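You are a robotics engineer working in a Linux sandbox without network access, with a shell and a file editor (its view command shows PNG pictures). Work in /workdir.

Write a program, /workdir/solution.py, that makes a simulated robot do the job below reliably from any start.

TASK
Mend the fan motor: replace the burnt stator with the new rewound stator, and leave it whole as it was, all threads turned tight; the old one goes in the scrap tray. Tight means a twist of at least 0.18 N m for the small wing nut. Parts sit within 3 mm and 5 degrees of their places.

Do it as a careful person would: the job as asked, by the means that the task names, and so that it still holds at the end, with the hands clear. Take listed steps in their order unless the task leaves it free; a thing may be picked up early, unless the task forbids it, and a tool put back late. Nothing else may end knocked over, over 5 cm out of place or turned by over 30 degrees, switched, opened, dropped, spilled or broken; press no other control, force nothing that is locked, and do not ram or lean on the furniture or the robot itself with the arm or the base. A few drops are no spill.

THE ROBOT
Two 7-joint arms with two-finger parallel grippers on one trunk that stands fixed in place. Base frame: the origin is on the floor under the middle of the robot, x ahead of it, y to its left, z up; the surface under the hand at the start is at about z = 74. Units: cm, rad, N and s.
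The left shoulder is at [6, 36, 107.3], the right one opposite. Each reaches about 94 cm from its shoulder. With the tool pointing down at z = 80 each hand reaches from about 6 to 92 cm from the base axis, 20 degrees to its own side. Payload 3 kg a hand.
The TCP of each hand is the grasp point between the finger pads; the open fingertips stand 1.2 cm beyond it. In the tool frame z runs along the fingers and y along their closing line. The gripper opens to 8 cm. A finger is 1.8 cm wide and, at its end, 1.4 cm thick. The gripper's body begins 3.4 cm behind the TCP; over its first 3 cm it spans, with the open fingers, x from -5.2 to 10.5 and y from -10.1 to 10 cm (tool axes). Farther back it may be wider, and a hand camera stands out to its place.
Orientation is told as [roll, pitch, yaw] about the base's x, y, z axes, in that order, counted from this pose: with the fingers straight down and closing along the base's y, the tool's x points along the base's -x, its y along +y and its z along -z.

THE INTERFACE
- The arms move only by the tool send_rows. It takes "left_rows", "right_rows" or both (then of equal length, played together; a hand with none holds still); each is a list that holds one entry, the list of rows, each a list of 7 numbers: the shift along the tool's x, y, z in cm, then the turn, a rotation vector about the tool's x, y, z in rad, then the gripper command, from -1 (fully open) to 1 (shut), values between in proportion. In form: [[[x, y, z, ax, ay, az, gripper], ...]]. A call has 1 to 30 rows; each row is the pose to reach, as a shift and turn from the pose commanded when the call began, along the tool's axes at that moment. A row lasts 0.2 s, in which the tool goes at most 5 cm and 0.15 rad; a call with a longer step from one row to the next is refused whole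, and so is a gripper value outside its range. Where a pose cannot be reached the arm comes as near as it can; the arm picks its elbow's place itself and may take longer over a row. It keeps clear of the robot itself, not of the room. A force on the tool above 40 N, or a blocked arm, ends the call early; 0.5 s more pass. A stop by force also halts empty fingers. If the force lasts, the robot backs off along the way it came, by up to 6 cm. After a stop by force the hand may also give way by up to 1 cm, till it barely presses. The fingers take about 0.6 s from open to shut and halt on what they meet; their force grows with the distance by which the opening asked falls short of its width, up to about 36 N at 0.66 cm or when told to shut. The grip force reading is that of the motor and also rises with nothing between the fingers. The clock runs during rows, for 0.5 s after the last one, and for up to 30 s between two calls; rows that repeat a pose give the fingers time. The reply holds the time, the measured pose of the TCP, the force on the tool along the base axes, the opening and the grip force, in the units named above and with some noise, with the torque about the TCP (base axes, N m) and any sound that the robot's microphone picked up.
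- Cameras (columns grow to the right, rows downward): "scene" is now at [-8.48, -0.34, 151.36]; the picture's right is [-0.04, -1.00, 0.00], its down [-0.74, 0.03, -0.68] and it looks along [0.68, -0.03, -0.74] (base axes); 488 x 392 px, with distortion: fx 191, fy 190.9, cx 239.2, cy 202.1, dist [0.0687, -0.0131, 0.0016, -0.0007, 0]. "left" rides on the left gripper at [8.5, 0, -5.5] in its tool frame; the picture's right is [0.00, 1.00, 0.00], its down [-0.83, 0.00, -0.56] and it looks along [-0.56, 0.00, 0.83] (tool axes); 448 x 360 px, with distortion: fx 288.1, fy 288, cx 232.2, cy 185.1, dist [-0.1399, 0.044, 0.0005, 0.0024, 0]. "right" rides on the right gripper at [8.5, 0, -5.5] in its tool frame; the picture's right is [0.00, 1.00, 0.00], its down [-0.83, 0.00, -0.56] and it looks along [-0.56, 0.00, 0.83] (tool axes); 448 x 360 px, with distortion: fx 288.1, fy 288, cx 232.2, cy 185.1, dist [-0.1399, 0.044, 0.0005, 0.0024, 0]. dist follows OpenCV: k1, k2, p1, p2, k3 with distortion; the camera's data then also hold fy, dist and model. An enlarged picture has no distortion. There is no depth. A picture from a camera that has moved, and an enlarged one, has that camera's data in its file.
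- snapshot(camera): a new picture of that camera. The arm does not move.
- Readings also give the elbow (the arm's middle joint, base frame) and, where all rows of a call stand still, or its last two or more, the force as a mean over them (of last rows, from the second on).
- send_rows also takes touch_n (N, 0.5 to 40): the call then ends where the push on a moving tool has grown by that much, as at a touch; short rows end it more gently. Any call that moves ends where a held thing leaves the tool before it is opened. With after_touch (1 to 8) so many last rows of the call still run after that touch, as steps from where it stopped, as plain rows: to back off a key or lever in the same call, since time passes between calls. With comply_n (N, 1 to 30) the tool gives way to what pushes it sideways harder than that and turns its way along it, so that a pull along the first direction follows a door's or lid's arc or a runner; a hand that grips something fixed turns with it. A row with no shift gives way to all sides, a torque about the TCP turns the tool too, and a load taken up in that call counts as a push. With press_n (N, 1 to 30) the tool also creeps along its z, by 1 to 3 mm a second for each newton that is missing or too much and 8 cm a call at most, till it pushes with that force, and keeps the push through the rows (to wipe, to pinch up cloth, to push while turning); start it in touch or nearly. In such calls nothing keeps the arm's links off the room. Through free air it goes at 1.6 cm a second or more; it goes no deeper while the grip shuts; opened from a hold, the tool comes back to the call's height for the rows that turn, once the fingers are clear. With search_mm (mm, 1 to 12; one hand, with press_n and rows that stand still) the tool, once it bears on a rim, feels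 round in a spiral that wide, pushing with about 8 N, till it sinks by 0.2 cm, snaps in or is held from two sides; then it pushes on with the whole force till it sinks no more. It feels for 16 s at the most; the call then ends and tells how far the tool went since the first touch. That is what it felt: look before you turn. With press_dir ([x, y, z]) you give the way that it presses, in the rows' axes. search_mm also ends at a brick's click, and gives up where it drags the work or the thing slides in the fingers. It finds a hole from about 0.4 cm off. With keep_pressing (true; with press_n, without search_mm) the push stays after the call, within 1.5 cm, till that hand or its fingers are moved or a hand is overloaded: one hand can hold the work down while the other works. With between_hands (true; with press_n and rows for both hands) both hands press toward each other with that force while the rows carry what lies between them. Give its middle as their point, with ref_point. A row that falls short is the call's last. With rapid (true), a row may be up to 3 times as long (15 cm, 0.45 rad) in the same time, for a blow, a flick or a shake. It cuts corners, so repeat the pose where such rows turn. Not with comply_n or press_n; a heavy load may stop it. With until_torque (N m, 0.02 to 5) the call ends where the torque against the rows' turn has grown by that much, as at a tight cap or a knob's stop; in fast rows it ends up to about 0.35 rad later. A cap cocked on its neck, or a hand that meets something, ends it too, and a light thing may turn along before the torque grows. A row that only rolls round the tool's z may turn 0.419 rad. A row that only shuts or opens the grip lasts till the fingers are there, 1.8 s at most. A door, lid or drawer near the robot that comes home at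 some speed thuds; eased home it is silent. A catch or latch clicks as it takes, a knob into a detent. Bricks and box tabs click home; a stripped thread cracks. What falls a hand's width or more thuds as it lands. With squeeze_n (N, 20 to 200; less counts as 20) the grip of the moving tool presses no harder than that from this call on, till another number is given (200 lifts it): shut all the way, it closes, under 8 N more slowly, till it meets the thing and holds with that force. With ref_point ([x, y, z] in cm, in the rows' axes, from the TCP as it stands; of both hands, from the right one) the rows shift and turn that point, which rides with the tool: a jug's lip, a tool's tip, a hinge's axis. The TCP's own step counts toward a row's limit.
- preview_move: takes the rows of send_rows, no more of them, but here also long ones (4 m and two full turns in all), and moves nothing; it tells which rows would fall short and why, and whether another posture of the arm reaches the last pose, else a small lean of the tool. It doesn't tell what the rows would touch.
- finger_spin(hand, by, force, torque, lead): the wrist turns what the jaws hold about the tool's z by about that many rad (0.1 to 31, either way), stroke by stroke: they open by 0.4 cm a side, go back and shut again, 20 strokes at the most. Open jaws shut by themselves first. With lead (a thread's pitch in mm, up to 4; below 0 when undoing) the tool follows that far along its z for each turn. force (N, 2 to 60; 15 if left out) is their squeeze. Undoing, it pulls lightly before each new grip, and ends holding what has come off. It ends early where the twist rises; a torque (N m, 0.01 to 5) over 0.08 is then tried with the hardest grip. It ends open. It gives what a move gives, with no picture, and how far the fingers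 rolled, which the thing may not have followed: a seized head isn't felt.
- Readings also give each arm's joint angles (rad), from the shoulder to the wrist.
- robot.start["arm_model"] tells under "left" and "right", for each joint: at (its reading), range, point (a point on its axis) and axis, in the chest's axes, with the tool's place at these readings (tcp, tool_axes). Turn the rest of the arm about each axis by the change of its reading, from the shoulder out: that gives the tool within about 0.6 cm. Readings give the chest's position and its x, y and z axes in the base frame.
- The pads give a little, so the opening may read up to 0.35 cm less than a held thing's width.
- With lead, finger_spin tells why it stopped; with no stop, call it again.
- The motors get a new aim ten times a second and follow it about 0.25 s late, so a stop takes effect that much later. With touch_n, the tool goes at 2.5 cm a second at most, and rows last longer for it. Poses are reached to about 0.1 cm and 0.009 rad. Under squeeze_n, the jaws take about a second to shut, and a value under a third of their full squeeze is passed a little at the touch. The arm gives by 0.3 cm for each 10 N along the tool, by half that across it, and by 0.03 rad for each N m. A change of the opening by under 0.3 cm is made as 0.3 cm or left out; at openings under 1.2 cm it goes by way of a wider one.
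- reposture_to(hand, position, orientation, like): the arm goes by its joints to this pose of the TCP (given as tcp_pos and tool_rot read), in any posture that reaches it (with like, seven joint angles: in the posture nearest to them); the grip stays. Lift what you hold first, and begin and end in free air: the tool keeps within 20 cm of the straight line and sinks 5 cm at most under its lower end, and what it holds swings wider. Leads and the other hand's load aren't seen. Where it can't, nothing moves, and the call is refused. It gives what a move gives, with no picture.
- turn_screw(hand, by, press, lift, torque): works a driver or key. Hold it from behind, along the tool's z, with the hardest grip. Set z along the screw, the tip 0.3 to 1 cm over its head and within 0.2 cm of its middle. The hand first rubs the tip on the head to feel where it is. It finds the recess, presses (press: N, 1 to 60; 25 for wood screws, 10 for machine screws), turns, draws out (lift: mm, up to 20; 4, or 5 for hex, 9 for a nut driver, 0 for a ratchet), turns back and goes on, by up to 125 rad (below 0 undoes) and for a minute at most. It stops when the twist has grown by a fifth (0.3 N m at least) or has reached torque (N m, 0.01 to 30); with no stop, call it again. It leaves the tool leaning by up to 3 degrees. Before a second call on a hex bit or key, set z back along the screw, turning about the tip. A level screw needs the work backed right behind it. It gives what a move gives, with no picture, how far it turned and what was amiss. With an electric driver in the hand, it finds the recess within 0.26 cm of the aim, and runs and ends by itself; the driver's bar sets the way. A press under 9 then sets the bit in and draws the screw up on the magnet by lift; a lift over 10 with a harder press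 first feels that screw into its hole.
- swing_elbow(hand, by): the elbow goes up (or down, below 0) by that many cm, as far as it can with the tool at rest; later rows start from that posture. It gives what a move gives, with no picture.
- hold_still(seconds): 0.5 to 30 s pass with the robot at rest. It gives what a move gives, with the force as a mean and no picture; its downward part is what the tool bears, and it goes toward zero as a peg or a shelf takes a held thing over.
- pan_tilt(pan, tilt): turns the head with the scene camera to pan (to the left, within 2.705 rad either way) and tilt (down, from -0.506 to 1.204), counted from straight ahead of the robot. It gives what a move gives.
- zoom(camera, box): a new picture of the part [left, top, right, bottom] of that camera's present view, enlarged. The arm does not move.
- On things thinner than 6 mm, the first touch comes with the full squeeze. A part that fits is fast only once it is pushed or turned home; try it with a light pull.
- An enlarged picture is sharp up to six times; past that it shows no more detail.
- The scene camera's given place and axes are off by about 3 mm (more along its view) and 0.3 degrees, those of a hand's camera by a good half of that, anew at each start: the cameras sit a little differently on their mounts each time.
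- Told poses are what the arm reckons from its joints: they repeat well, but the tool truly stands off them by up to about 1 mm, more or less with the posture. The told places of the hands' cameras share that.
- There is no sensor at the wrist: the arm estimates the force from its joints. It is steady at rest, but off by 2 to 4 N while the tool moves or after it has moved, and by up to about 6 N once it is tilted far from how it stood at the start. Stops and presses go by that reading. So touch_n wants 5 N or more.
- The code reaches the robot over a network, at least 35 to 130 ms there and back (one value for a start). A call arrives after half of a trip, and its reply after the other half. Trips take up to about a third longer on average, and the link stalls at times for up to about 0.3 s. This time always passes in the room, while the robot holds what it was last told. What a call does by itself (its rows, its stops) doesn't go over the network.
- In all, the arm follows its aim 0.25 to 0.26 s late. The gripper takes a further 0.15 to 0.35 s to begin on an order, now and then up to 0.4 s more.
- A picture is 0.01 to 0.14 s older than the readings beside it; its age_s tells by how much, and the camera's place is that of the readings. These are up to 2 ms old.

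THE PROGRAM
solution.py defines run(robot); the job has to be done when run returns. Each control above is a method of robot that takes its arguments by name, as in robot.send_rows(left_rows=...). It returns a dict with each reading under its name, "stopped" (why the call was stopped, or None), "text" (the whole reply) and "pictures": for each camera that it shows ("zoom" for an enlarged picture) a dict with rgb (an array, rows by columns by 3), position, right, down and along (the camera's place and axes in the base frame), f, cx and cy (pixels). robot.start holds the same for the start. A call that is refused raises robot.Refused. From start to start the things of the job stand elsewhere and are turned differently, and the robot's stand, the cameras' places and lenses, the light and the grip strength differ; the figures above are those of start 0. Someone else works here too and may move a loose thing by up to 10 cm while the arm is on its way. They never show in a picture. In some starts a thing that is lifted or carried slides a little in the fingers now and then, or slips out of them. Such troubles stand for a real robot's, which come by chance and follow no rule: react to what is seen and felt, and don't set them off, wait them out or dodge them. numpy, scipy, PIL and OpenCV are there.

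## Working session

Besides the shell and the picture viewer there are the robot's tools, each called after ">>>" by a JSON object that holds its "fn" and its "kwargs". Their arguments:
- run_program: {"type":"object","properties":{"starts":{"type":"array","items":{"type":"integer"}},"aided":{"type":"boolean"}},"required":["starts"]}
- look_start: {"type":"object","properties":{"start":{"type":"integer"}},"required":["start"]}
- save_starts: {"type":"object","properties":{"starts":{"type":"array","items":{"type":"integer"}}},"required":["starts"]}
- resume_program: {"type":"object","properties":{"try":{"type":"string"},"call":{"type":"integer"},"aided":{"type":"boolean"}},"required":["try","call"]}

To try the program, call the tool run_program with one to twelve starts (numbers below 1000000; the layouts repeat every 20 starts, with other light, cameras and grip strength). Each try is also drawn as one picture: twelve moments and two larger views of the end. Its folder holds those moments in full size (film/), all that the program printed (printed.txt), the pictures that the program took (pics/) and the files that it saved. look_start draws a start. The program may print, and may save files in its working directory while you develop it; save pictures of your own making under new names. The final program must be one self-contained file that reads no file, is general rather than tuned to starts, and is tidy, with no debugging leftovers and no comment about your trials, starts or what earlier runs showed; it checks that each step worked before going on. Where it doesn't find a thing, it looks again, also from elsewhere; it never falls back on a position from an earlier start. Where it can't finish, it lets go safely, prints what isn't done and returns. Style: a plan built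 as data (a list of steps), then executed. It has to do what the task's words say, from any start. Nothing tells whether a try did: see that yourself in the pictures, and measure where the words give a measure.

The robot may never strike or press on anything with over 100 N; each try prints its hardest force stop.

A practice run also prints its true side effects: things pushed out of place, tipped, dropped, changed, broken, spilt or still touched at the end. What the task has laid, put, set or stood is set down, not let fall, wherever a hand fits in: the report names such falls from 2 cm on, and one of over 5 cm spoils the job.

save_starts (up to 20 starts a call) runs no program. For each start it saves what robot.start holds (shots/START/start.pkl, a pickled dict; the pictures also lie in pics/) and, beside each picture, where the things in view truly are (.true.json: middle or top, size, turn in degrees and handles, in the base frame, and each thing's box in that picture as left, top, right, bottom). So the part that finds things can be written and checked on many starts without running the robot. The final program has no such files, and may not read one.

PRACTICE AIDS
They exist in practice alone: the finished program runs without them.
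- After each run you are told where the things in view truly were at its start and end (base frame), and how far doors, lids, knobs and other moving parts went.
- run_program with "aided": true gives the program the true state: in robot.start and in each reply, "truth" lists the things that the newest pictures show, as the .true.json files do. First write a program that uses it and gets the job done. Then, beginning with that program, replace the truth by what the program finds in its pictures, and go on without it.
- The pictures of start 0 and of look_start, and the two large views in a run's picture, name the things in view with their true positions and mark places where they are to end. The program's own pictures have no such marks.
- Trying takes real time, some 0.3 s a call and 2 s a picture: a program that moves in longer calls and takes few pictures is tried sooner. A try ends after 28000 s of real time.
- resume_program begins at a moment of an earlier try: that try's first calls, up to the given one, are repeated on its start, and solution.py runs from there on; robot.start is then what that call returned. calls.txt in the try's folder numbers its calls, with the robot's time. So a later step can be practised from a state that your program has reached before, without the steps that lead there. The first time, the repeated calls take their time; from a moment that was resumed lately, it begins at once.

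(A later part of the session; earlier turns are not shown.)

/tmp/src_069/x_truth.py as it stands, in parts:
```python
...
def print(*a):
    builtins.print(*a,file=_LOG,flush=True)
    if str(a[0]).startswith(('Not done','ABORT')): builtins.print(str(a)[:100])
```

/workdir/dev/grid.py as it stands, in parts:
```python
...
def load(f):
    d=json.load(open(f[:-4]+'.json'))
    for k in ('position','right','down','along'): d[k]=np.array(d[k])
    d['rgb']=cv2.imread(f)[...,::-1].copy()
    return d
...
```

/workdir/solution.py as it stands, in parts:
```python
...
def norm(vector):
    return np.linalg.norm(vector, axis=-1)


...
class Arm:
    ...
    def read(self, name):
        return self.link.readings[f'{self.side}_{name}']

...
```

>>> {"fn": "run_program", "kwargs": {"starts": [169,172,173,174,175,176,177,178,179,180,181,182]}}

```text
start 169: the program ran to its end; ended at 1302 s after 928 calls; force stops 0; side effects: none; picture: runs/069_start169/film.png
truly, at the start (base frame, cm): rewound stator middle [58.0, 33.1, 81.7], turned -95.0 degrees; top cover middle [59.4, 10.0, 81.7], turned -90.0 degrees; clip-on capacitor middle [57.6, 8.5, 86.8], turned -120.0 degrees; small wing nut middle [66.5, 10.0, 83.4], turned -90.0 degrees; small wing nut middle [54.5, 16.9, 83.4], turned -90.0 degrees; small wing nut middle [54.5, 3.1, 83.4], turned -90.0 degrees; burnt stator middle [58.5, 10.0, 82.8], turned -90.0 degrees; scrap top [63.5, -22.0, 74.4], turned -90.0 degrees; motor housing middle [58.5, 10.0, 80.0], turned -90.0 degrees; scrap tray middle [63.5, -22.0, 75.5], turned -90.0 degrees; stator rest block middle [58.0, 33.1, 75.3], turned -95.0 degrees
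truly, at the end (base frame, cm): rewound stator middle [58.7, 10.0, 82.8], turned -88.0 degrees; top cover middle [59.6, 10.0, 81.7], turned -91.0 degrees; clip-on capacitor middle [57.8, 8.5, 86.8], turned -121.0 degrees; small wing nut middle [66.6, 9.9, 83.4], turned -2.0 degrees; small wing nut middle [54.8, 17.0, 83.4], turned 118.0 degrees; small wing nut middle [54.5, 3.2, 83.4], turned 43.0 degrees; burnt stator middle [63.6, -22.1, 80.2], turned 41.0 degrees; scrap top [63.5, -22.0, 74.4], turned -90.0 degrees; stator rest block middle [58.0, 33.1, 75.3], turned -95.0 degrees; scrap tray middle [63.5, -22.0, 75.5], turned -90.0 degrees; motor housing middle [58.6, 10.0, 80.0], turned -91.0 degrees
done: prepare
done: discover leaflet
done: survey motor
done: survey bench
done: note turn capacitor
done: take off capacitor
done: slacken second nut
done: slacken first nut
done: slacken third nut
done: unscrew third nut
done: unscrew first nut
done: unscrew second nut
done: take off cover
done: take off thrust ring
done: pull off bearing
done: scrap burnt stator
done: fit rewound stator
done: push on bearing
done: fit thrust ring
done: move clear first nut
done: move clear second nut
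done: move clear third nut
done: move clear capacitor
done: fit cover
done: screw on second nut
done: screw on first nut
done: screw on third nut
done: tighten third nut
done: tighten first nut
done: tighten second nut
done: tighten second nut
done: tighten first nut
done: tighten third nut
done: fit capacitor
done: clear hands

start 172: the program ran to its end; ended at 1283 s after 912 calls; force stops 0; side effects: none; picture: runs/069_start172/film.png
truly, at the start (base frame, cm): rewound stator middle [48.9, 17.4, 79.8], turned 15.0 degrees; top cover middle [54.4, 0.0, 81.7], turned -90.0 degrees; clip-on capacitor middle [52.6, -1.5, 86.8], turned -120.0 degrees; small wing nut middle [61.5, 0.0, 83.4], turned -90.0 degrees; burnt stator middle [53.5, 0.0, 82.8], turned -90.0 degrees; scrap top [58.5, -32.0, 74.4], turned -90.0 degrees; stator rest block middle [58.5, 30.0, 75.3], turned -90.0 degrees; motor leaflet middle [80.2, 4.1, 87.3], turned -87.0 degrees; motor housing middle [53.5, 0.0, 80.0], turned -90.0 degrees; scrap tray middle [58.5, -32.0, 75.5], turned -90.0 degrees
truly, at the end (base frame, cm): rewound stator middle [53.4, 0.3, 82.8], turned 14.0 degrees; top cover middle [54.4, 0.3, 81.7], turned -91.0 degrees; clip-on capacitor middle [52.5, -1.2, 86.8], turned -121.0 degrees; small wing nut middle [61.4, 0.2, 83.4], turned 3.0 degrees; small wing nut middle [49.3, -6.5, 83.4], turned 61.0 degrees; burnt stator middle [58.5, -32.1, 80.2], turned 96.0 degrees; scrap top [58.5, -32.0, 74.4], turned -90.0 degrees; scrap tray middle [58.5, -32.0, 75.5], turned -90.0 degrees; stator rest block middle [58.5, 30.0, 75.3], turned -90.0 degrees
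done: prepare
done: discover leaflet
done: survey motor
done: survey bench
done: note turn capacitor
done: take off capacitor
done: slacken second nut
done: slacken first nut
done: slacken third nut
done: unscrew third nut
done: unscrew first nut
done: unscrew second nut
done: take off cover
done: take off thrust ring
done: pull off bearing
done: scrap burnt stator
done: fit rewound stator
done: push on bearing
done: fit thrust ring
done: move clear first nut
done: move clear second nut
done: move clear third nut
done: move clear capacitor
done: fit cover
done: screw on second nut
done: screw on first nut
done: screw on third nut
done: tighten third nut
done: tighten first nut
done: tighten second nut
done: tighten second nut
done: tighten first nut
done: tighten third nut
done: fit capacitor
done: clear hands

start 173: the program ran to its end; ended at 1341 s after 958 calls; force stops 0; side effects: none; picture: runs/069_start173/film.png
truly, at the start (base frame, cm): rewound stator middle [46.8, 28.0, 81.7], turned -86.0 degrees; top cover middle [54.4, 0.0, 81.7], turned -90.0 degrees; clip-on capacitor middle [52.6, -1.5, 86.8], turned -120.0 degrees; small wing nut middle [61.5, 0.0, 83.4], turned -90.0 degrees; small wing nut middle [49.5, 6.9, 83.4], turned -90.0 degrees; small wing nut middle [49.5, -6.9, 83.4], turned -90.0 degrees; burnt stator middle [53.5, 0.0, 82.8], turned -90.0 degrees; scrap top [58.5, -32.0, 74.4], turned -90.0 degrees; scrap tray middle [58.5, -32.0, 75.5], turned -90.0 degrees; motor housing middle [53.5, 0.0, 80.0], turned -90.0 degrees; stator rest block middle [46.8, 28.0, 75.3], turned -86.0 degrees; motor leaflet middle [82.7, -1.5, 87.3], turned -79.0 degrees
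truly, at the end (base frame, cm): rewound stator middle [53.5, 0.0, 82.8], turned -91.0 degrees; top cover middle [54.5, 0.0, 81.7], turned -91.0 degrees; clip-on capacitor middle [52.7, -1.5, 86.8], turned -120.0 degrees; small wing nut middle [61.5, -0.1, 83.4], turned -4.0 degrees; small wing nut middle [49.6, 7.0, 83.4], turned 115.0 degrees; small wing nut middle [49.4, -6.9, 83.4], turned 56.0 degrees; burnt stator middle [58.5, -32.1, 80.2], turned -15.0 degrees; scrap top [58.5, -32.0, 74.4], turned -90.0 degrees; stator rest block middle [46.8, 28.0, 75.3], turned -86.0 degrees; scrap tray middle [58.5, -32.0, 75.5], turned -90.0 degrees
done: prepare
done: discover leaflet
done: survey motor
done: survey bench
done: note turn capacitor
done: take off capacitor
done: slacken second nut
done: slacken first nut
done: slacken third nut
done: unscrew third nut
unscrew first nut: the first nut slipped in the fingers
done: unscrew first nut
done: unscrew second nut
done: take off cover
done: take off thrust ring
done: pull off bearing
done: scrap burnt stator
done: fit rewound stator
done: push on bearing
done: fit thrust ring
done: move clear first nut
done: move clear second nut
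done: move clear third nut
done: move clear capacitor
fit cover: the cover slipped in the fingers
fit cover: the cover slipped in the fingers
done: fit cover
done: screw on second nut
done: screw on first nut
done: screw on third nut
done: tighten third nut
done: tighten first nut
done: tighten second nut
done: tighten second nut
done: tighten first nut
done: tighten third nut
done: fit capacitor
done: clear hands

start 174: the program ran to its end; ended at 1324 s after 955 calls; force stops 0; side effects: none; picture: runs/069_start174/film.png
truly, at the start (base frame, cm): rewound stator middle [66.6, 11.9, 79.8], turned -105.0 degrees; top cover middle [59.4, -5.0, 81.7], turned -90.0 degrees; clip-on capacitor middle [57.6, -6.5, 86.8], turned -120.0 degrees; small wing nut middle [66.5, -5.0, 83.4], turned -90.0 degrees; small wing nut middle [54.5, 1.9, 83.4], turned -90.0 degrees; small wing nut middle [54.5, -11.9, 83.4], turned -90.0 degrees; burnt stator middle [58.5, -5.0, 82.8], turned -90.0 degrees; scrap top [63.5, -37.0, 74.4], turned -90.0 degrees; scrap tray middle [63.5, -37.0, 75.5], turned -90.0 degrees; stator rest block middle [63.5, 25.0, 75.3], turned -90.0 degrees; motor housing middle [58.5, -5.0, 80.0], turned -90.0 degrees
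truly, at the end (base frame, cm): rewound stator middle [58.3, -4.9, 82.8], turned -107.0 degrees; top cover middle [59.3, -4.8, 81.7], turned -92.0 degrees; clip-on capacitor middle [57.5, -6.3, 86.8], turned -121.0 degrees; small wing nut middle [66.3, -5.1, 83.4], turned -4.0 degrees; small wing nut middle [54.6, 2.2, 83.4], turned 118.0 degrees; small wing nut middle [54.1, -11.6, 83.4], turned 49.0 degrees; burnt stator middle [63.4, -37.0, 80.2], turned -175.0 degrees; scrap top [63.5, -37.0, 74.4], turned -90.0 degrees; scrap tray middle [63.5, -37.0, 75.5], turned -90.0 degrees; stator rest block middle [63.5, 25.0, 75.3], turned -90.0 degrees
done: prepare
done: discover leaflet
done: survey motor
done: survey bench
done: note turn capacitor
done: take off capacitor
done: slacken second nut
done: slacken first nut
done: slacken third nut
done: unscrew third nut
done: unscrew first nut
done: unscrew second nut
done: take off cover
done: take off thrust ring
done: pull off bearing
done: scrap burnt stator
done: fit rewound stator
done: push on bearing
done: fit thrust ring
done: move clear first nut
done: move clear second nut
done: move clear third nut
done: move clear capacitor
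fit cover: the cover was not seen under the hand
done: fit cover
done: screw on second nut
done: screw on first nut
done: screw on third nut
done: tighten third nut
done: tighten first nut
done: tighten second nut
done: tighten second nut
done: tighten first nut
done: tighten third nut
done: fit capacitor
done: clear hands

start 175: the program ran to its end; ended at 1340 s after 1006 calls; force stops 0; side effects: none; picture: runs/069_start175/film.png
truly, at the start (base frame, cm): rewound stator middle [49.9, 18.6, 79.8], turned -49.0 degrees; top cover middle [59.4, 0.0, 81.7], turned -90.0 degrees; clip-on capacitor middle [57.6, -1.5, 86.8], turned -120.0 degrees; small wing nut middle [66.5, 0.0, 83.4], turned -90.0 degrees; small wing nut middle [54.5, 6.9, 83.4], turned -90.0 degrees; small wing nut middle [54.5, -6.9, 83.4], turned -90.0 degrees; burnt stator middle [58.5, 0.0, 82.8], turned -90.0 degrees; scrap top [63.5, -32.0, 74.4], turned -90.0 degrees; stator rest block middle [63.5, 30.0, 75.3], turned -90.0 degrees; motor housing middle [58.5, 0.0, 80.0], turned -90.0 degrees; scrap tray middle [63.5, -32.0, 75.5], turned -90.0 degrees; motor leaflet middle [89.7, -0.7, 87.3], turned -91.0 degrees
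truly, at the end (base frame, cm): rewound stator middle [58.4, 0.3, 82.8], turned -43.0 degrees; top cover middle [59.4, 0.3, 81.7], turned -88.0 degrees; clip-on capacitor middle [57.7, -1.2, 86.8], turned -118.0 degrees; small wing nut middle [66.4, 0.6, 83.4], turned 8.0 degrees; small wing nut middle [54.2, 7.1, 83.4], turned -54.0 degrees; small wing nut middle [54.7, -6.7, 83.4], turned 58.0 degrees; burnt stator middle [63.6, -32.1, 80.2], turned 127.0 degrees; scrap top [63.5, -32.0, 74.4], turned -90.0 degrees; scrap tray middle [63.5, -32.0, 75.5], turned -90.0 degrees; stator rest block middle [63.5, 30.0, 75.3], turned -90.0 degrees
done: prepare
done: discover leaflet
done: survey motor
done: survey bench
done: note turn capacitor
done: take off capacitor
done: slacken second nut
done: slacken first nut
done: slacken third nut
done: unscrew third nut
done: unscrew first nut
done: unscrew second nut
done: take off cover
done: take off thrust ring
done: pull off bearing
done: scrap burnt stator
done: fit rewound stator
done: push on bearing
done: fit thrust ring
done: move clear first nut
done: move clear second nut
done: move clear third nut
done: move clear capacitor
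done: fit cover
screw on second nut: the second nut slipped in the fingers
screw on second nut: the second nut slipped in the fingers
done: screw on second nut
done: screw on first nut
done: screw on third nut
done: tighten third nut
done: tighten first nut
done: tighten second nut
done: tighten second nut
done: tighten first nut
done: tighten third nut
done: fit capacitor
done: clear hands

start 176: the program ran to its end; ended at 1375 s after 1018 calls; force stops 0; side effects: none; picture: runs/069_start176/film.png
truly, at the start (base frame, cm): rewound stator middle [57.5, 21.5, 79.8], turned 177.0 degrees; top cover middle [44.5, 5.0, 81.7], turned -90.0 degrees; clip-on capacitor middle [42.6, 3.5, 86.8], turned -120.0 degrees; small wing nut middle [51.5, 5.0, 83.4], turned -90.0 degrees; small wing nut middle [39.5, 11.9, 83.4], turned -90.0 degrees; burnt stator middle [43.5, 5.0, 82.8], turned -90.0 degrees; scrap top [48.5, -27.0, 74.4], turned -90.0 degrees; motor leaflet middle [75.6, 11.5, 87.3], turned -86.0 degrees; stator rest block middle [48.5, 35.0, 75.3], turned -90.0 degrees; scrap tray middle [48.5, -27.0, 75.5], turned -90.0 degrees; motor housing middle [43.5, 5.0, 80.0], turned -90.0 degrees
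truly, at the end (base frame, cm): rewound stator middle [43.4, 4.9, 82.8], turned 178.0 degrees; top cover middle [44.3, 4.9, 81.7], turned -91.0 degrees; clip-on capacitor middle [42.5, 3.4, 86.8], turned -121.0 degrees; small wing nut middle [39.2, -1.9, 83.4], turned 52.0 degrees; burnt stator middle [48.5, -27.0, 80.2], turned -42.0 degrees; scrap top [48.5, -27.0, 74.4], turned -90.0 degrees; stator rest block middle [48.5, 35.0, 75.3], turned -90.0 degrees; scrap tray middle [48.5, -27.0, 75.5], turned -90.0 degrees; motor housing middle [43.4, 4.9, 80.0], turned -92.0 degrees
done: prepare
done: discover leaflet
done: survey motor
done: survey bench
done: note turn capacitor
done: take off capacitor
done: slacken second nut
done: slacken first nut
done: slacken third nut
done: unscrew third nut
done: unscrew first nut
done: unscrew second nut
done: take off cover
done: take off thrust ring
done: pull off bearing
done: scrap burnt stator
done: fit rewound stator
done: push on bearing
done: fit thrust ring
done: move clear first nut
done: move clear second nut
done: move clear third nut
done: move clear capacitor
done: fit cover
done: screw on second nut
done: screw on first nut
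done: screw on third nut
done: tighten third nut
done: tighten first nut
done: tighten second nut
done: tighten second nut
done: tighten first nut
done: tighten third nut
done: fit capacitor
done: clear hands

start 177: the program ran to its end; ended at 1222 s after 889 calls; force stops 0; side effects: none; picture: runs/069_start177/film.png
truly, at the start (base frame, cm): rewound stator middle [44.5, 16.0, 79.8], turned 26.0 degrees; top cover middle [54.4, -5.0, 81.7], turned -90.0 degrees; clip-on capacitor middle [52.6, -6.5, 86.8], turned -120.0 degrees; small wing nut middle [61.5, -5.0, 83.4], turned -90.0 degrees; small wing nut middle [49.5, 1.9, 83.4], turned -90.0 degrees; small wing nut middle [49.5, -11.9, 83.4], turned -90.0 degrees; burnt stator middle [53.5, -5.0, 82.8], turned -90.0 degrees; scrap top [58.5, -37.0, 74.4], turned -90.0 degrees; scrap tray middle [58.5, -37.0, 75.5], turned -90.0 degrees; stator rest block middle [58.5, 25.0, 75.3], turned -90.0 degrees; motor housing middle [53.5, -5.0, 80.0], turned -90.0 degrees; motor leaflet middle [83.4, -6.5, 87.3], turned -93.0 degrees
truly, at the end (base frame, cm): rewound stator middle [53.3, -5.1, 82.8], turned 27.0 degrees; top cover middle [54.3, -5.1, 81.7], turned -93.0 degrees; clip-on capacitor middle [52.4, -6.6, 86.8], turned -123.0 degrees; small wing nut middle [61.3, -5.6, 83.4], turned -5.0 degrees; small wing nut middle [49.8, 2.1, 83.4], turned 108.0 degrees; small wing nut middle [48.9, -11.8, 83.4], turned 48.0 degrees; burnt stator middle [58.5, -36.9, 80.2], turned 166.0 degrees; scrap top [58.5, -37.0, 74.4], turned -90.0 degrees; scrap tray middle [58.5, -37.0, 75.5], turned -90.0 degrees; stator rest block middle [58.5, 25.0, 75.3], turned -90.0 degrees
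done: prepare
done: discover leaflet
done: survey motor
done: survey bench
done: note turn capacitor
done: take off capacitor
done: slacken second nut
done: slacken first nut
done: slacken third nut
done: unscrew third nut
done: unscrew first nut
done: unscrew second nut
done: take off cover
done: take off thrust ring
done: pull off bearing
done: scrap burnt stator
done: fit rewound stator
done: push on bearing
done: fit thrust ring
done: move clear first nut
done: move clear second nut
done: move clear third nut
done: move clear capacitor
done: fit cover
done: screw on second nut
done: screw on first nut
done: screw on third nut
done: tighten third nut
done: tighten first nut
done: tighten second nut
done: tighten second nut
done: tighten first nut
done: tighten third nut
done: fit capacitor
done: clear hands

start 178: the program ran to its end; ended at 1243 s after 923 calls; force stops 0; side effects: none; picture: runs/069_start178/film.png
truly, at the start (base frame, cm): rewound stator middle [64.9, 7.2, 79.8], turned 164.0 degrees; top cover middle [54.4, -10.0, 81.7], turned -90.0 degrees; clip-on capacitor middle [52.6, -11.5, 86.8], turned -120.0 degrees; small wing nut middle [61.5, -10.0, 83.4], turned -90.0 degrees; small wing nut middle [49.5, -3.1, 83.4], turned -90.0 degrees; small wing nut middle [49.5, -16.9, 83.4], turned -90.0 degrees; burnt stator middle [53.5, -10.0, 82.8], turned -90.0 degrees; scrap top [58.5, -42.0, 74.4], turned -90.0 degrees; scrap tray middle [58.5, -42.0, 75.5], turned -90.0 degrees; motor housing middle [53.5, -10.0, 80.0], turned -90.0 degrees; stator rest block middle [58.5, 20.0, 75.3], turned -90.0 degrees; motor leaflet middle [85.1, -13.4, 87.3], turned -89.0 degrees
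truly, at the end (base frame, cm): rewound stator middle [53.5, -9.8, 82.8], turned 160.0 degrees; top cover middle [54.5, -10.0, 81.7], turned -95.0 degrees; clip-on capacitor middle [52.6, -11.3, 86.8], turned -125.0 degrees; small wing nut middle [61.5, -10.6, 83.4], turned 0.0 degrees; small wing nut middle [50.2, -2.6, 83.4], turned 112.0 degrees; small wing nut middle [49.0, -16.4, 83.4], turned 44.0 degrees; burnt stator middle [58.5, -42.0, 80.2], turned -169.0 degrees; scrap top [58.5, -42.0, 74.4], turned -90.0 degrees; scrap tray middle [58.5, -42.0, 75.5], turned -90.0 degrees; stator rest block middle [58.5, 20.0, 75.3], turned -90.0 degrees; motor housing middle [53.5, -9.9, 80.0], turned -95.0 degrees
done: prepare
done: discover leaflet
done: survey motor
done: survey bench
done: note turn capacitor
done: take off capacitor
done: slacken second nut
done: slacken first nut
done: slacken third nut
done: unscrew third nut
done: unscrew first nut
done: unscrew second nut
done: take off cover
done: take off thrust ring
done: pull off bearing
done: scrap burnt stator
done: fit rewound stator
done: push on bearing
done: fit thrust ring
done: move clear first nut
done: move clear second nut
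done: move clear third nut
done: move clear capacitor
fit cover: the cover was not seen under the hand
done: fit cover
done: screw on second nut
done: screw on first nut
done: screw on third nut
done: tighten third nut
done: tighten first nut
done: tighten second nut
done: tighten second nut
done: tighten first nut
done: tighten third nut
done: fit capacitor
done: clear hands

start 179: the program ran to its end; ended at 1285 s after 947 calls; force stops 0; side effects: none; picture: runs/069_start179/film.png
truly, at the start (base frame, cm): rewound stator middle [44.2, 16.5, 79.8], turned 175.0 degrees; top cover middle [44.4, 0.0, 81.7], turned -90.0 degrees; clip-on capacitor middle [42.6, -1.5, 86.8], turned -120.0 degrees; small wing nut middle [51.5, 0.0, 83.4], turned -90.0 degrees; small wing nut middle [39.5, 6.9, 83.4], turned -90.0 degrees; small wing nut middle [39.5, -6.9, 83.4], turned -90.0 degrees; burnt stator middle [43.5, 0.0, 82.8], turned -90.0 degrees; scrap top [48.5, -32.0, 74.4], turned -90.0 degrees; scrap tray middle [48.5, -32.0, 75.5], turned -90.0 degrees; motor housing middle [43.5, 0.0, 80.0], turned -90.0 degrees; stator rest block middle [48.5, 30.0, 75.3], turned -90.0 degrees; motor leaflet middle [74.4, 6.6, 87.3], turned -94.0 degrees
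truly, at the end (base frame, cm): rewound stator middle [43.4, 0.2, 82.8], turned 178.0 degrees; top cover middle [44.4, 0.1, 81.7], turned -92.0 degrees; clip-on capacitor middle [42.5, -1.3, 86.8], turned -121.0 degrees; small wing nut middle [39.7, 7.3, 83.4], turned 118.0 degrees; small wing nut middle [39.2, -6.6, 83.4], turned 49.0 degrees; burnt stator middle [48.6, -32.1, 80.2], turned -155.0 degrees; scrap top [48.5, -32.0, 74.4], turned -90.0 degrees; scrap tray middle [48.5, -32.0, 75.5], turned -90.0 degrees; stator rest block middle [48.5, 30.0, 75.3], turned -90.0 degrees
done: prepare
done: discover leaflet
done: survey motor
done: survey bench
done: note turn capacitor
done: take off capacitor
done: slacken second nut
done: slacken first nut
done: slacken third nut
done: unscrew third nut
done: unscrew first nut
done: unscrew second nut
done: take off cover
done: take off thrust ring
done: pull off bearing
done: scrap burnt stator
done: fit rewound stator
done: push on bearing
done: fit thrust ring
done: move clear first nut
done: move clear second nut
done: move clear third nut
done: move clear capacitor
done: fit cover
done: screw on second nut
done: screw on first nut
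done: screw on third nut
done: tighten third nut
done: tighten first nut
done: tighten second nut
done: tighten second nut
done: tighten first nut
done: tighten third nut
done: fit capacitor
done: clear hands

start 180: the program ran to its end; ended at 1239 s after 934 calls; force stops 0; side effects: none; picture: runs/069_start180/film.png
truly, at the start (base frame, cm): rewound stator middle [66.0, 24.3, 81.7], turned -101.0 degrees; top cover middle [49.4, -5.0, 81.7], turned -90.0 degrees; clip-on capacitor middle [47.6, -6.5, 86.8], turned -120.0 degrees; small wing nut middle [56.5, -5.0, 83.4], turned -90.0 degrees; small wing nut middle [44.5, 1.9, 83.4], turned -90.0 degrees; small wing nut middle [44.5, -11.9, 83.4], turned -90.0 degrees; burnt stator middle [48.5, -5.0, 82.8], turned -90.0 degrees; scrap top [53.5, -37.0, 74.4], turned -90.0 degrees; scrap tray middle [53.5, -37.0, 75.5], turned -90.0 degrees; motor housing middle [48.5, -5.0, 80.0], turned -90.0 degrees; stator rest block middle [66.0, 24.3, 75.3], turned -101.0 degrees; motor leaflet middle [75.1, -11.3, 87.3], turned -85.0 degrees
truly, at the end (base frame, cm): rewound stator middle [48.3, -4.9, 82.8], turned -106.0 degrees; top cover middle [49.3, -4.9, 81.7], turned -91.0 degrees; clip-on capacitor middle [47.4, -6.4, 86.8], turned -121.0 degrees; small wing nut middle [56.3, -5.0, 83.4], turned 2.0 degrees; small wing nut middle [44.4, 2.1, 83.4], turned 117.0 degrees; small wing nut middle [44.2, -11.8, 83.4], turned 51.0 degrees; burnt stator middle [53.7, -37.0, 80.2], turned -174.0 degrees; scrap top [53.5, -37.0, 74.4], turned -90.0 degrees; scrap tray middle [53.5, -37.0, 75.5], turned -90.0 degrees; stator rest block middle [66.0, 24.3, 75.3], turned -101.0 degrees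; motor housing middle [48.3, -4.9, 80.0], turned -91.0 degrees
done: prepare
done: discover leaflet
done: survey motor
done: survey bench
done: note turn capacitor
done: take off capacitor
done: slacken second nut
done: slacken first nut
done: slacken third nut
done: unscrew third nut
done: unscrew first nut
done: unscrew second nut
done: take off cover
done: take off thrust ring
done: pull off bearing
done: scrap burnt stator
done: fit rewound stator
done: push on bearing
done: fit thrust ring
done: move clear first nut
done: move clear second nut
done: move clear third nut
done: move clear capacitor
done: fit cover
done: screw on second nut
done: screw on first nut
done: screw on third nut
done: tighten third nut
done: tighten first nut
done: tighten second nut
done: tighten second nut
done: tighten first nut
done: tighten third nut
done: fit capacitor
done: clear hands

start 181: the program ran to its end; ended at 1247 s after 933 calls; force stops 0; side effects: none; picture: runs/069_start181/film.png
truly, at the start (base frame, cm): rewound stator middle [40.8, 31.5, 79.8], turned -179.0 degrees; top cover middle [49.4, 10.0, 81.7], turned -90.0 degrees; clip-on capacitor middle [47.6, 8.5, 86.8], turned -120.0 degrees; small wing nut middle [56.5, 10.0, 83.4], turned -90.0 degrees; small wing nut middle [44.5, 16.9, 83.4], turned -90.0 degrees; small wing nut middle [44.5, 3.1, 83.4], turned -90.0 degrees; burnt stator middle [48.5, 10.0, 82.8], turned -90.0 degrees; scrap top [53.5, -22.0, 74.4], turned -90.0 degrees; motor housing middle [48.5, 10.0, 80.0], turned -90.0 degrees; scrap tray middle [53.5, -22.0, 75.5], turned -90.0 degrees; stator rest block middle [53.5, 40.0, 75.3], turned -90.0 degrees; motor leaflet middle [79.1, 0.7, 87.3], turned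 -99.0 degrees
truly, at the end (base frame, cm): rewound stator middle [48.5, 10.1, 82.8], turned -178.0 degrees; top cover middle [49.4, 10.1, 81.7], turned -90.0 degrees; clip-on capacitor middle [47.6, 8.6, 86.8], turned -119.0 degrees; small wing nut middle [56.5, 10.1, 83.4], turned -1.0 degrees; small wing nut middle [44.4, 17.0, 83.4], turned 123.0 degrees; small wing nut middle [44.5, 3.2, 83.4], turned 64.0 degrees; burnt stator middle [53.6, -22.1, 80.2], turned -33.0 degrees; scrap top [53.5, -22.0, 74.4], turned -90.0 degrees; stator rest block middle [53.5, 40.0, 75.3], turned -90.0 degrees; scrap tray middle [53.5, -22.0, 75.5], turned -90.0 degrees; motor housing middle [48.5, 10.1, 80.0], turned -90.0 degrees
done: prepare
done: discover leaflet
done: survey motor
done: survey bench
done: note turn capacitor
done: take off capacitor
done: slacken second nut
done: slacken first nut
done: slacken third nut
done: unscrew third nut
done: unscrew first nut
done: unscrew second nut
done: take off cover
done: take off thrust ring
done: pull off bearing
done: scrap burnt stator
done: fit rewound stator
push on bearing: the bearing slipped in the fingers
done: push on bearing
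done: fit thrust ring
done: move clear first nut
done: move clear second nut
done: move clear third nut
done: move clear capacitor
done: fit cover
done: screw on second nut
done: screw on first nut
done: screw on third nut
done: tighten third nut
done: tighten first nut
done: tighten second nut
done: tighten second nut
done: tighten first nut
done: tighten third nut
done: fit capacitor
done: clear hands

start 182: the program ran to its end; ended at 1230 s after 934 calls; force stops 0; side effects: none; picture: runs/069_start182/film.png
truly, at the start (base frame, cm): rewound stator middle [46.7, 30.9, 81.7], turned -105.0 degrees; top cover middle [54.4, 5.0, 81.7], turned -90.0 degrees; clip-on capacitor middle [52.6, 3.5, 86.8], turned -120.0 degrees; small wing nut middle [61.5, 5.0, 83.4], turned -90.0 degrees; small wing nut middle [49.5, 11.9, 83.4], turned -90.0 degrees; small wing nut middle [49.5, -1.9, 83.4], turned -90.0 degrees; burnt stator middle [53.5, 5.0, 82.8], turned -90.0 degrees; scrap top [58.5, -27.0, 74.4], turned -90.0 degrees; scrap tray middle [58.5, -27.0, 75.5], turned -90.0 degrees; stator rest block middle [46.7, 30.9, 75.3], turned -105.0 degrees; motor housing middle [53.5, 5.0, 80.0], turned -90.0 degrees; motor leaflet middle [82.8, 8.6, 87.3], turned -95.0 degrees
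truly, at the end (base frame, cm): rewound stator middle [53.6, 5.2, 82.8], turned -106.0 degrees; top cover middle [54.6, 5.1, 81.7], turned -91.0 degrees; clip-on capacitor middle [52.7, 3.7, 86.8], turned -121.0 degrees; small wing nut middle [61.6, 5.0, 83.4], turned -2.0 degrees; small wing nut middle [49.7, 12.1, 83.4], turned 115.0 degrees; small wing nut middle [49.4, -1.7, 83.4], turned 48.0 degrees; burnt stator middle [58.5, -27.0, 80.2], turned -3.0 degrees; scrap top [58.5, -27.0, 74.4], turned -90.0 degrees; stator rest block middle [46.7, 30.9, 75.3], turned -105.0 degrees; scrap tray middle [58.5, -27.0, 75.5], turned -90.0 degrees
done: prepare
done: discover leaflet
done: survey motor
done: survey bench
done: note turn capacitor
done: take off capacitor
done: slacken second nut
done: slacken first nut
done: slacken third nut
done: unscrew third nut
done: unscrew first nut
done: unscrew second nut
done: take off cover
done: take off thrust ring
done: pull off bearing
done: scrap burnt stator
done: fit rewound stator
done: push on bearing
done: fit thrust ring
done: move clear first nut
done: move clear second nut
done: move clear third nut
done: move clear capacitor
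done: fit cover
done: screw on second nut
done: screw on first nut
done: screw on third nut
done: tighten third nut
done: tighten first nut
done: tighten second nut
done: tighten second nut
done: tighten first nut
done: tighten third nut
done: fit capacitor
done: clear hands
```

```bash
cd /workdir; python - <<'EOF'
import glob,json,numpy as np
from PIL import Image, ImageDraw
num=lambda f:int(f.split('/')[-1].split('_')[0])
W=Image.new('RGB',(6*290,6*233))
for i,d in enumerate(sorted(glob.glob('/workdir/runs/069_start*'))):
    fs=sorted(glob.glob(d+'/pics/*_zoom.png'),key=num); J=[json.load(open(f[:-3]+'json')) for f in fs]
    end=np.array(J[-1]['position'])
    top=[k for k in range(len(fs)-25,len(fs)-3) if np.linalg.norm(np.array(J[k]['position'])-end-(0,0,1))<0.7][0]
    def red(f):
        a=np.asarray(Image.open(f).convert('RGB').resize((56,45)),float); return ((a[...,0]>1.9*a[...,1])&(a[...,2]>0.62*a[...,1])&(a[...,0]>70)).mean()
    down=[k for k in range(len(fs)) if J[k]['along'][2]<-0.95 and np.linalg.norm(np.array(J[k]['position'])[:2]-end[:2])<9 and 100.5<J[k]['position'][2]<103.5]
    ring=[k for k in down if red(fs[k])>0.03][-1]
    bear=[k for k in range(ring) if J[k]['along'][2]<-0.95 and np.linalg.norm(np.array(J[k]['position'])[:2]-end[:2])<9 and 104<J[k]['position'][2]<106][-1]
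    for j,k in enumerate((bear,ring,top)):
        im=Image.open(fs[k]).convert('RGB').resize((290,233)); ImageDraw.Draw(im).text((4,4),f"{d[-3:]} #{num(fs[k])}",fill=(255,255,0)); W.paste(im,((i%2*3+j)*290,i//2*233))
W.save('/tmp/m.png')
EOF
cmp solution.py /tmp/final_069.py && cmp solution.py runs/069_start182/solution.py && echo same; grep -n -i -E "start[0-9]|trial|debug|TODO|earlier run" solution.py; python - <<'EOF'
import re
s=open('/workdir/solution.py').read()
names=set(re.findall(r'def (\w+)',s))|set(re.findall(r'\b([A-Z_]{3,})\b',s))
print('used once:',[n for n in names if len(re.findall(r'\b'+n+r'\b',s))==1 and not n.startswith('__') and 'cv2.'+n not in s])
EOF
```

```text
same
used once: []
```

View /tmp/m.png

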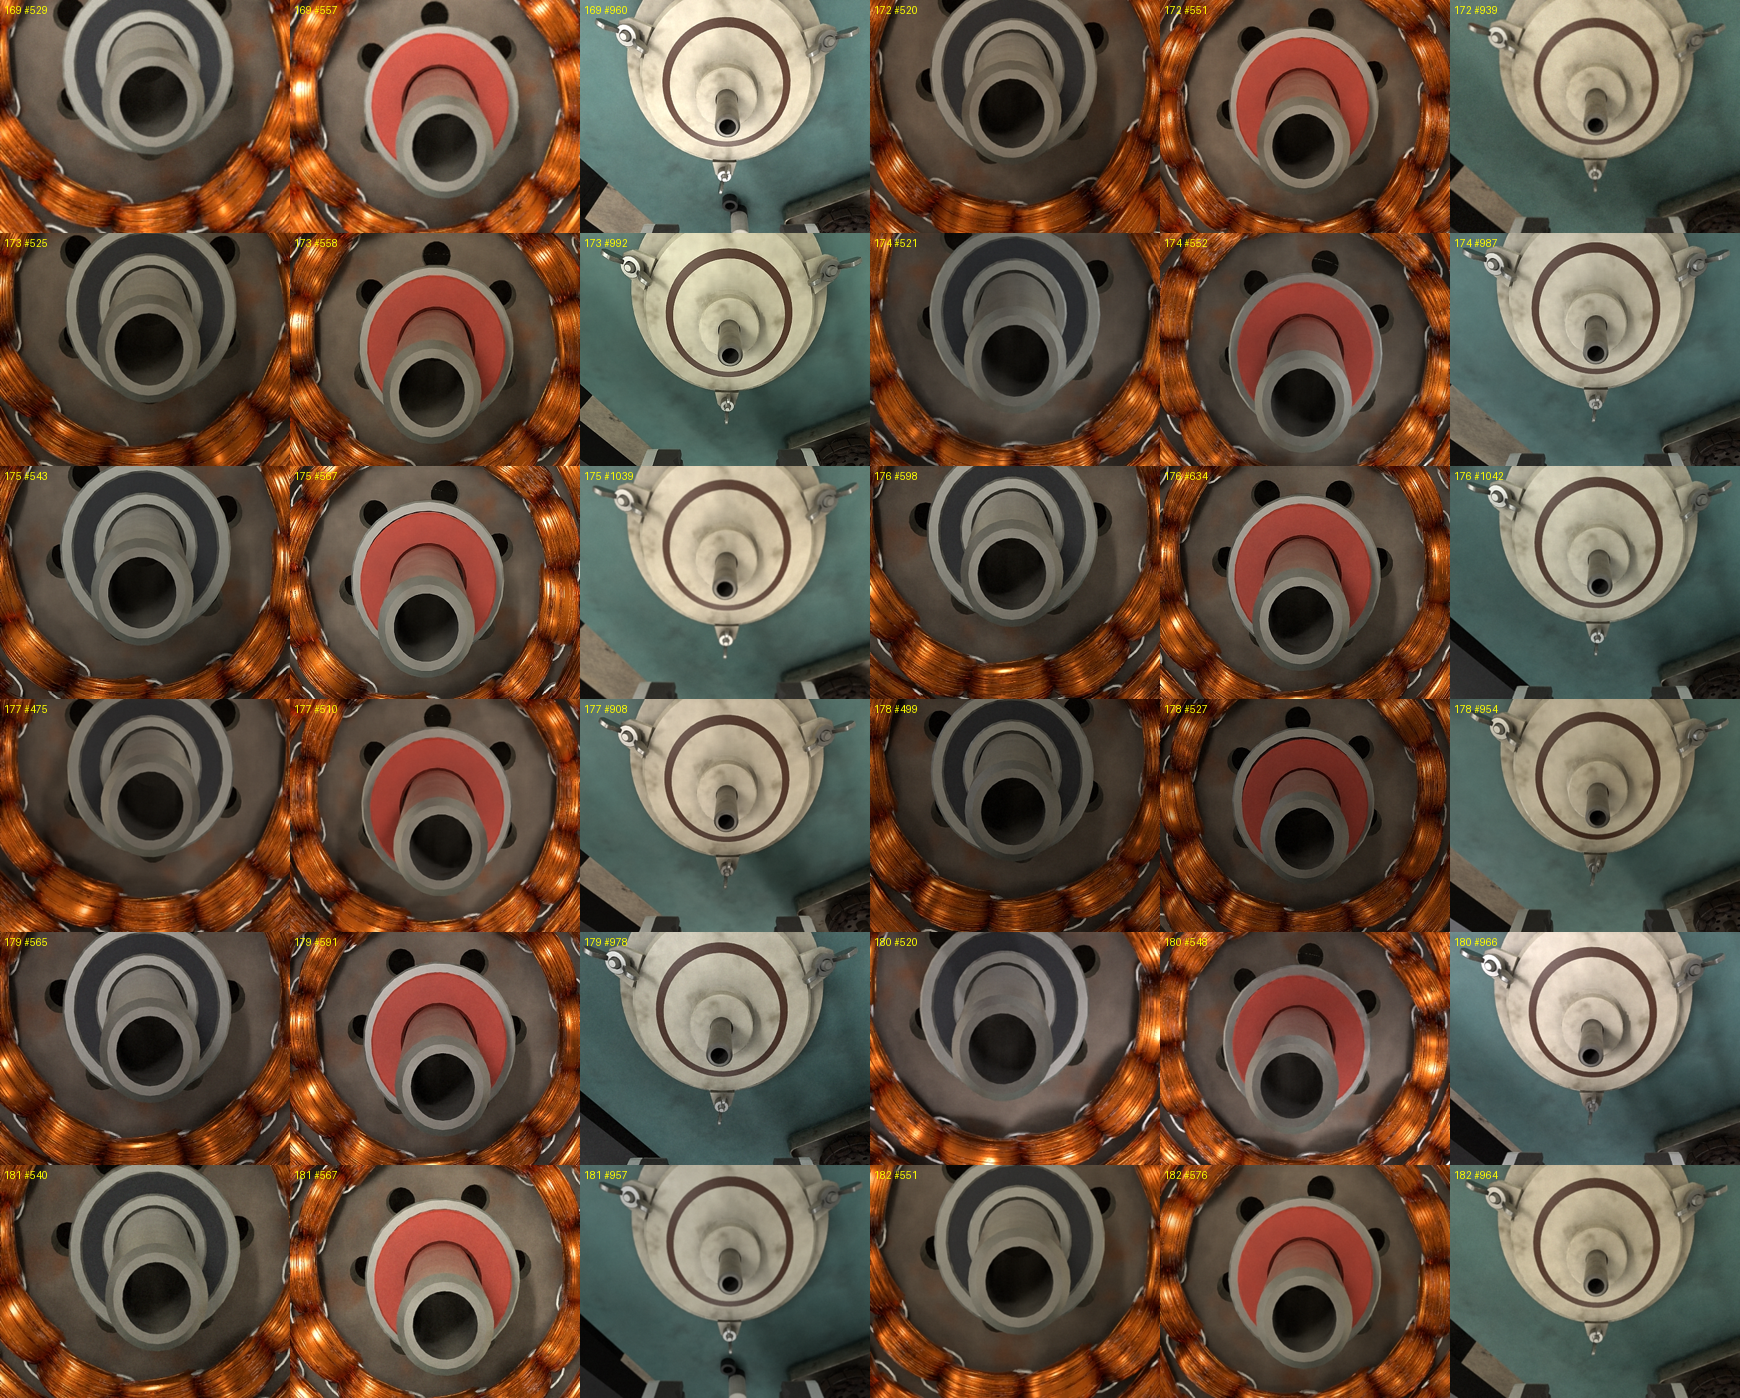

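```bash
cd /workdir; python - <<'EOF'
import glob,json
from PIL import Image, ImageDraw
num=lambda f:int(f.split('/')[-1].split('_')[0])
rows=[(173,262,305),(173,559,625),(175,605,700),(181,460,515),(174,553,590),(178,528,565)]
n=14; w,h=135,108
W=Image.new('RGB',(n*w,2*len(rows)*h))
for r,(s,a,b) in enumerate(rows):
    fs=[f for f in sorted(glob.glob(f'/workdir/runs/069_start{s}/pics/*_zoom.png'),key=num) if a<=num(f)<=b]
    fs=fs[::-(-len(fs)//(2*n))]
    for i,f in enumerate(fs):
        im=Image.open(f).convert('RGB').resize((w,h)); ImageDraw.Draw(im).text((3,3),f"{s} #{num(f)}",fill=(255,255,0)); W.paste(im,(i%n*w,(2*r+i//n)*h))
W.save('/tmp/m.png')
EOF
```

```text
(no output)
```

View /tmp/m.png

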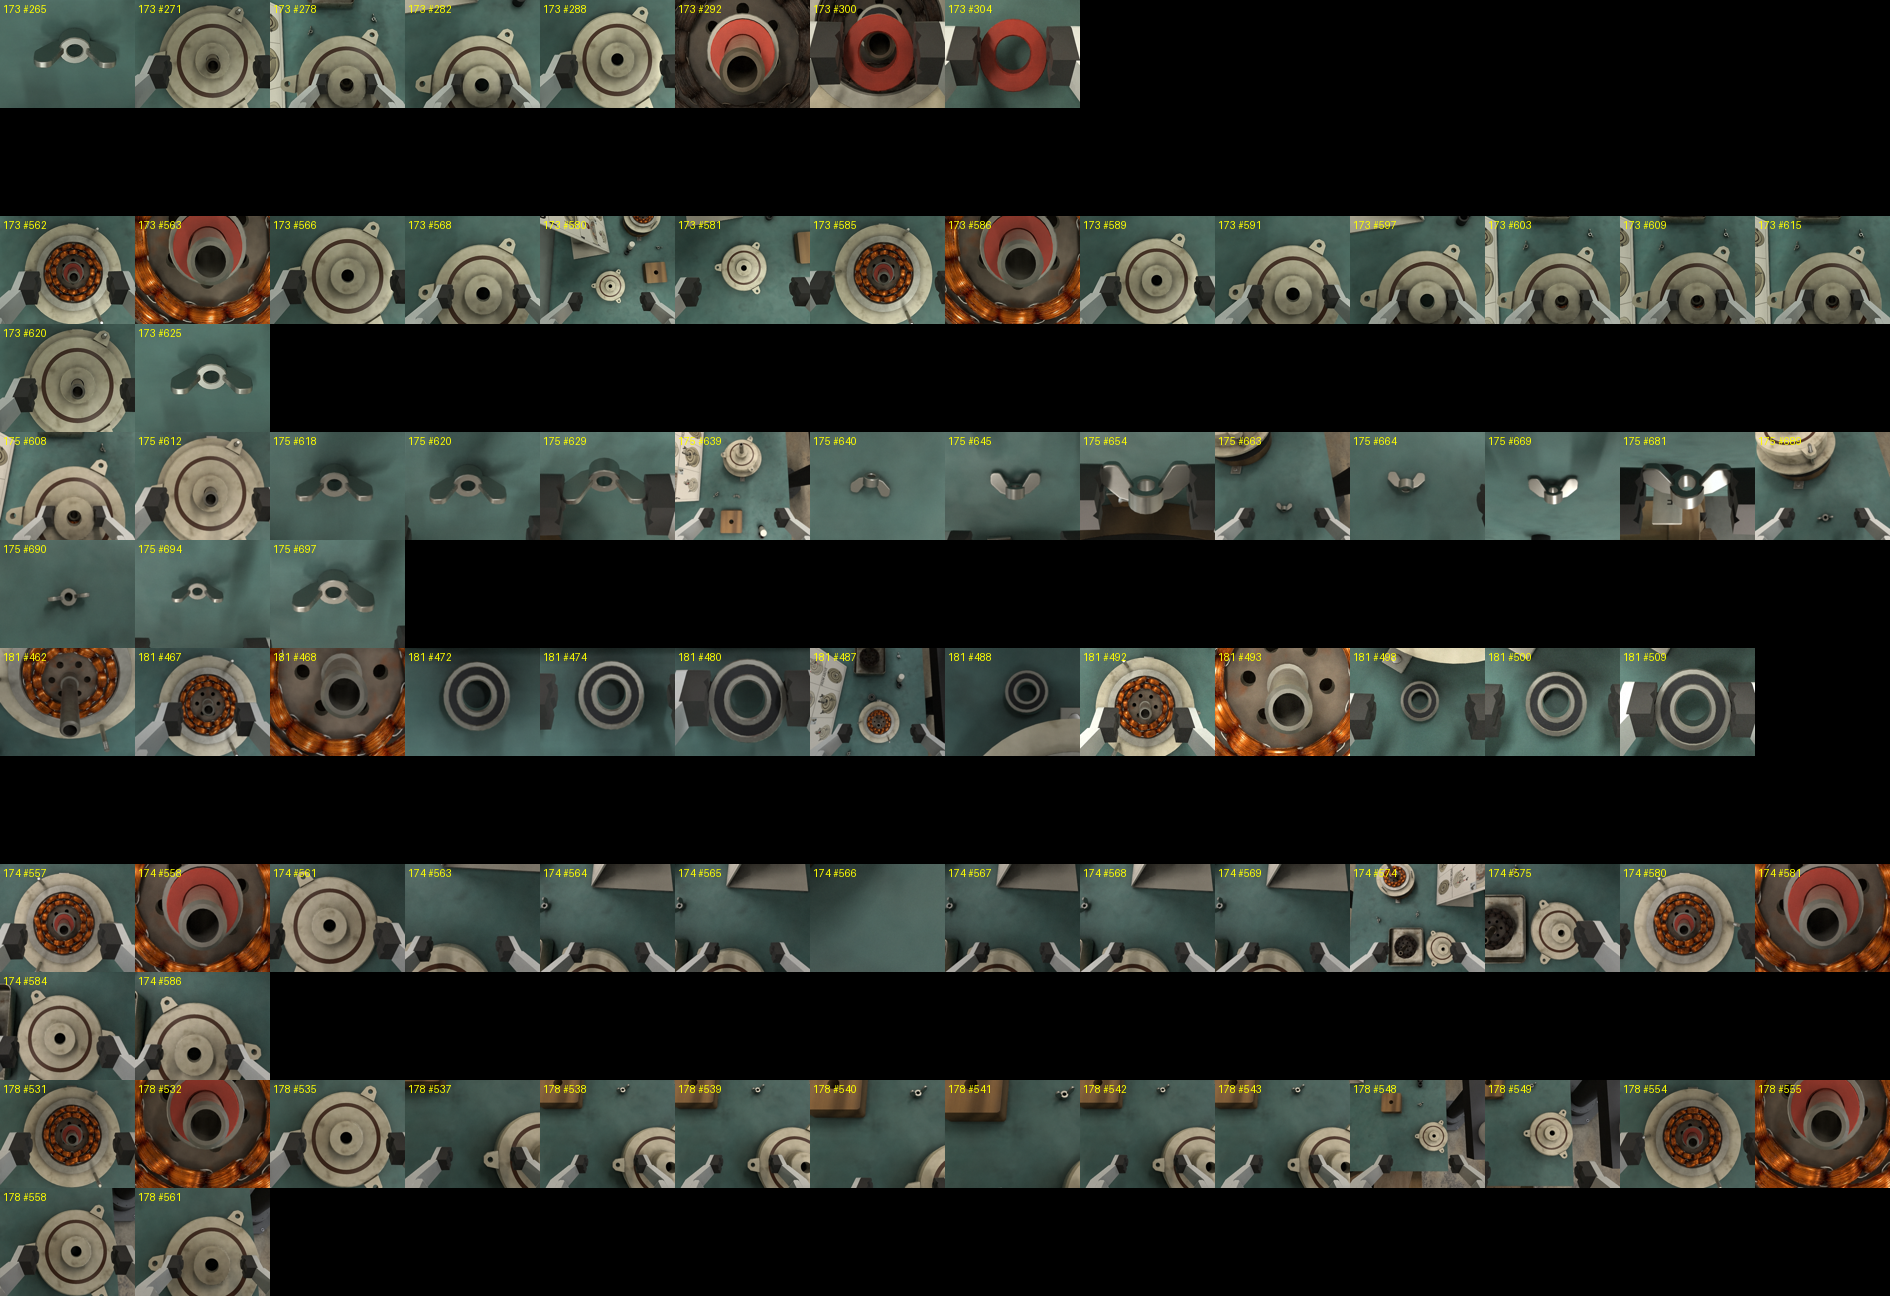

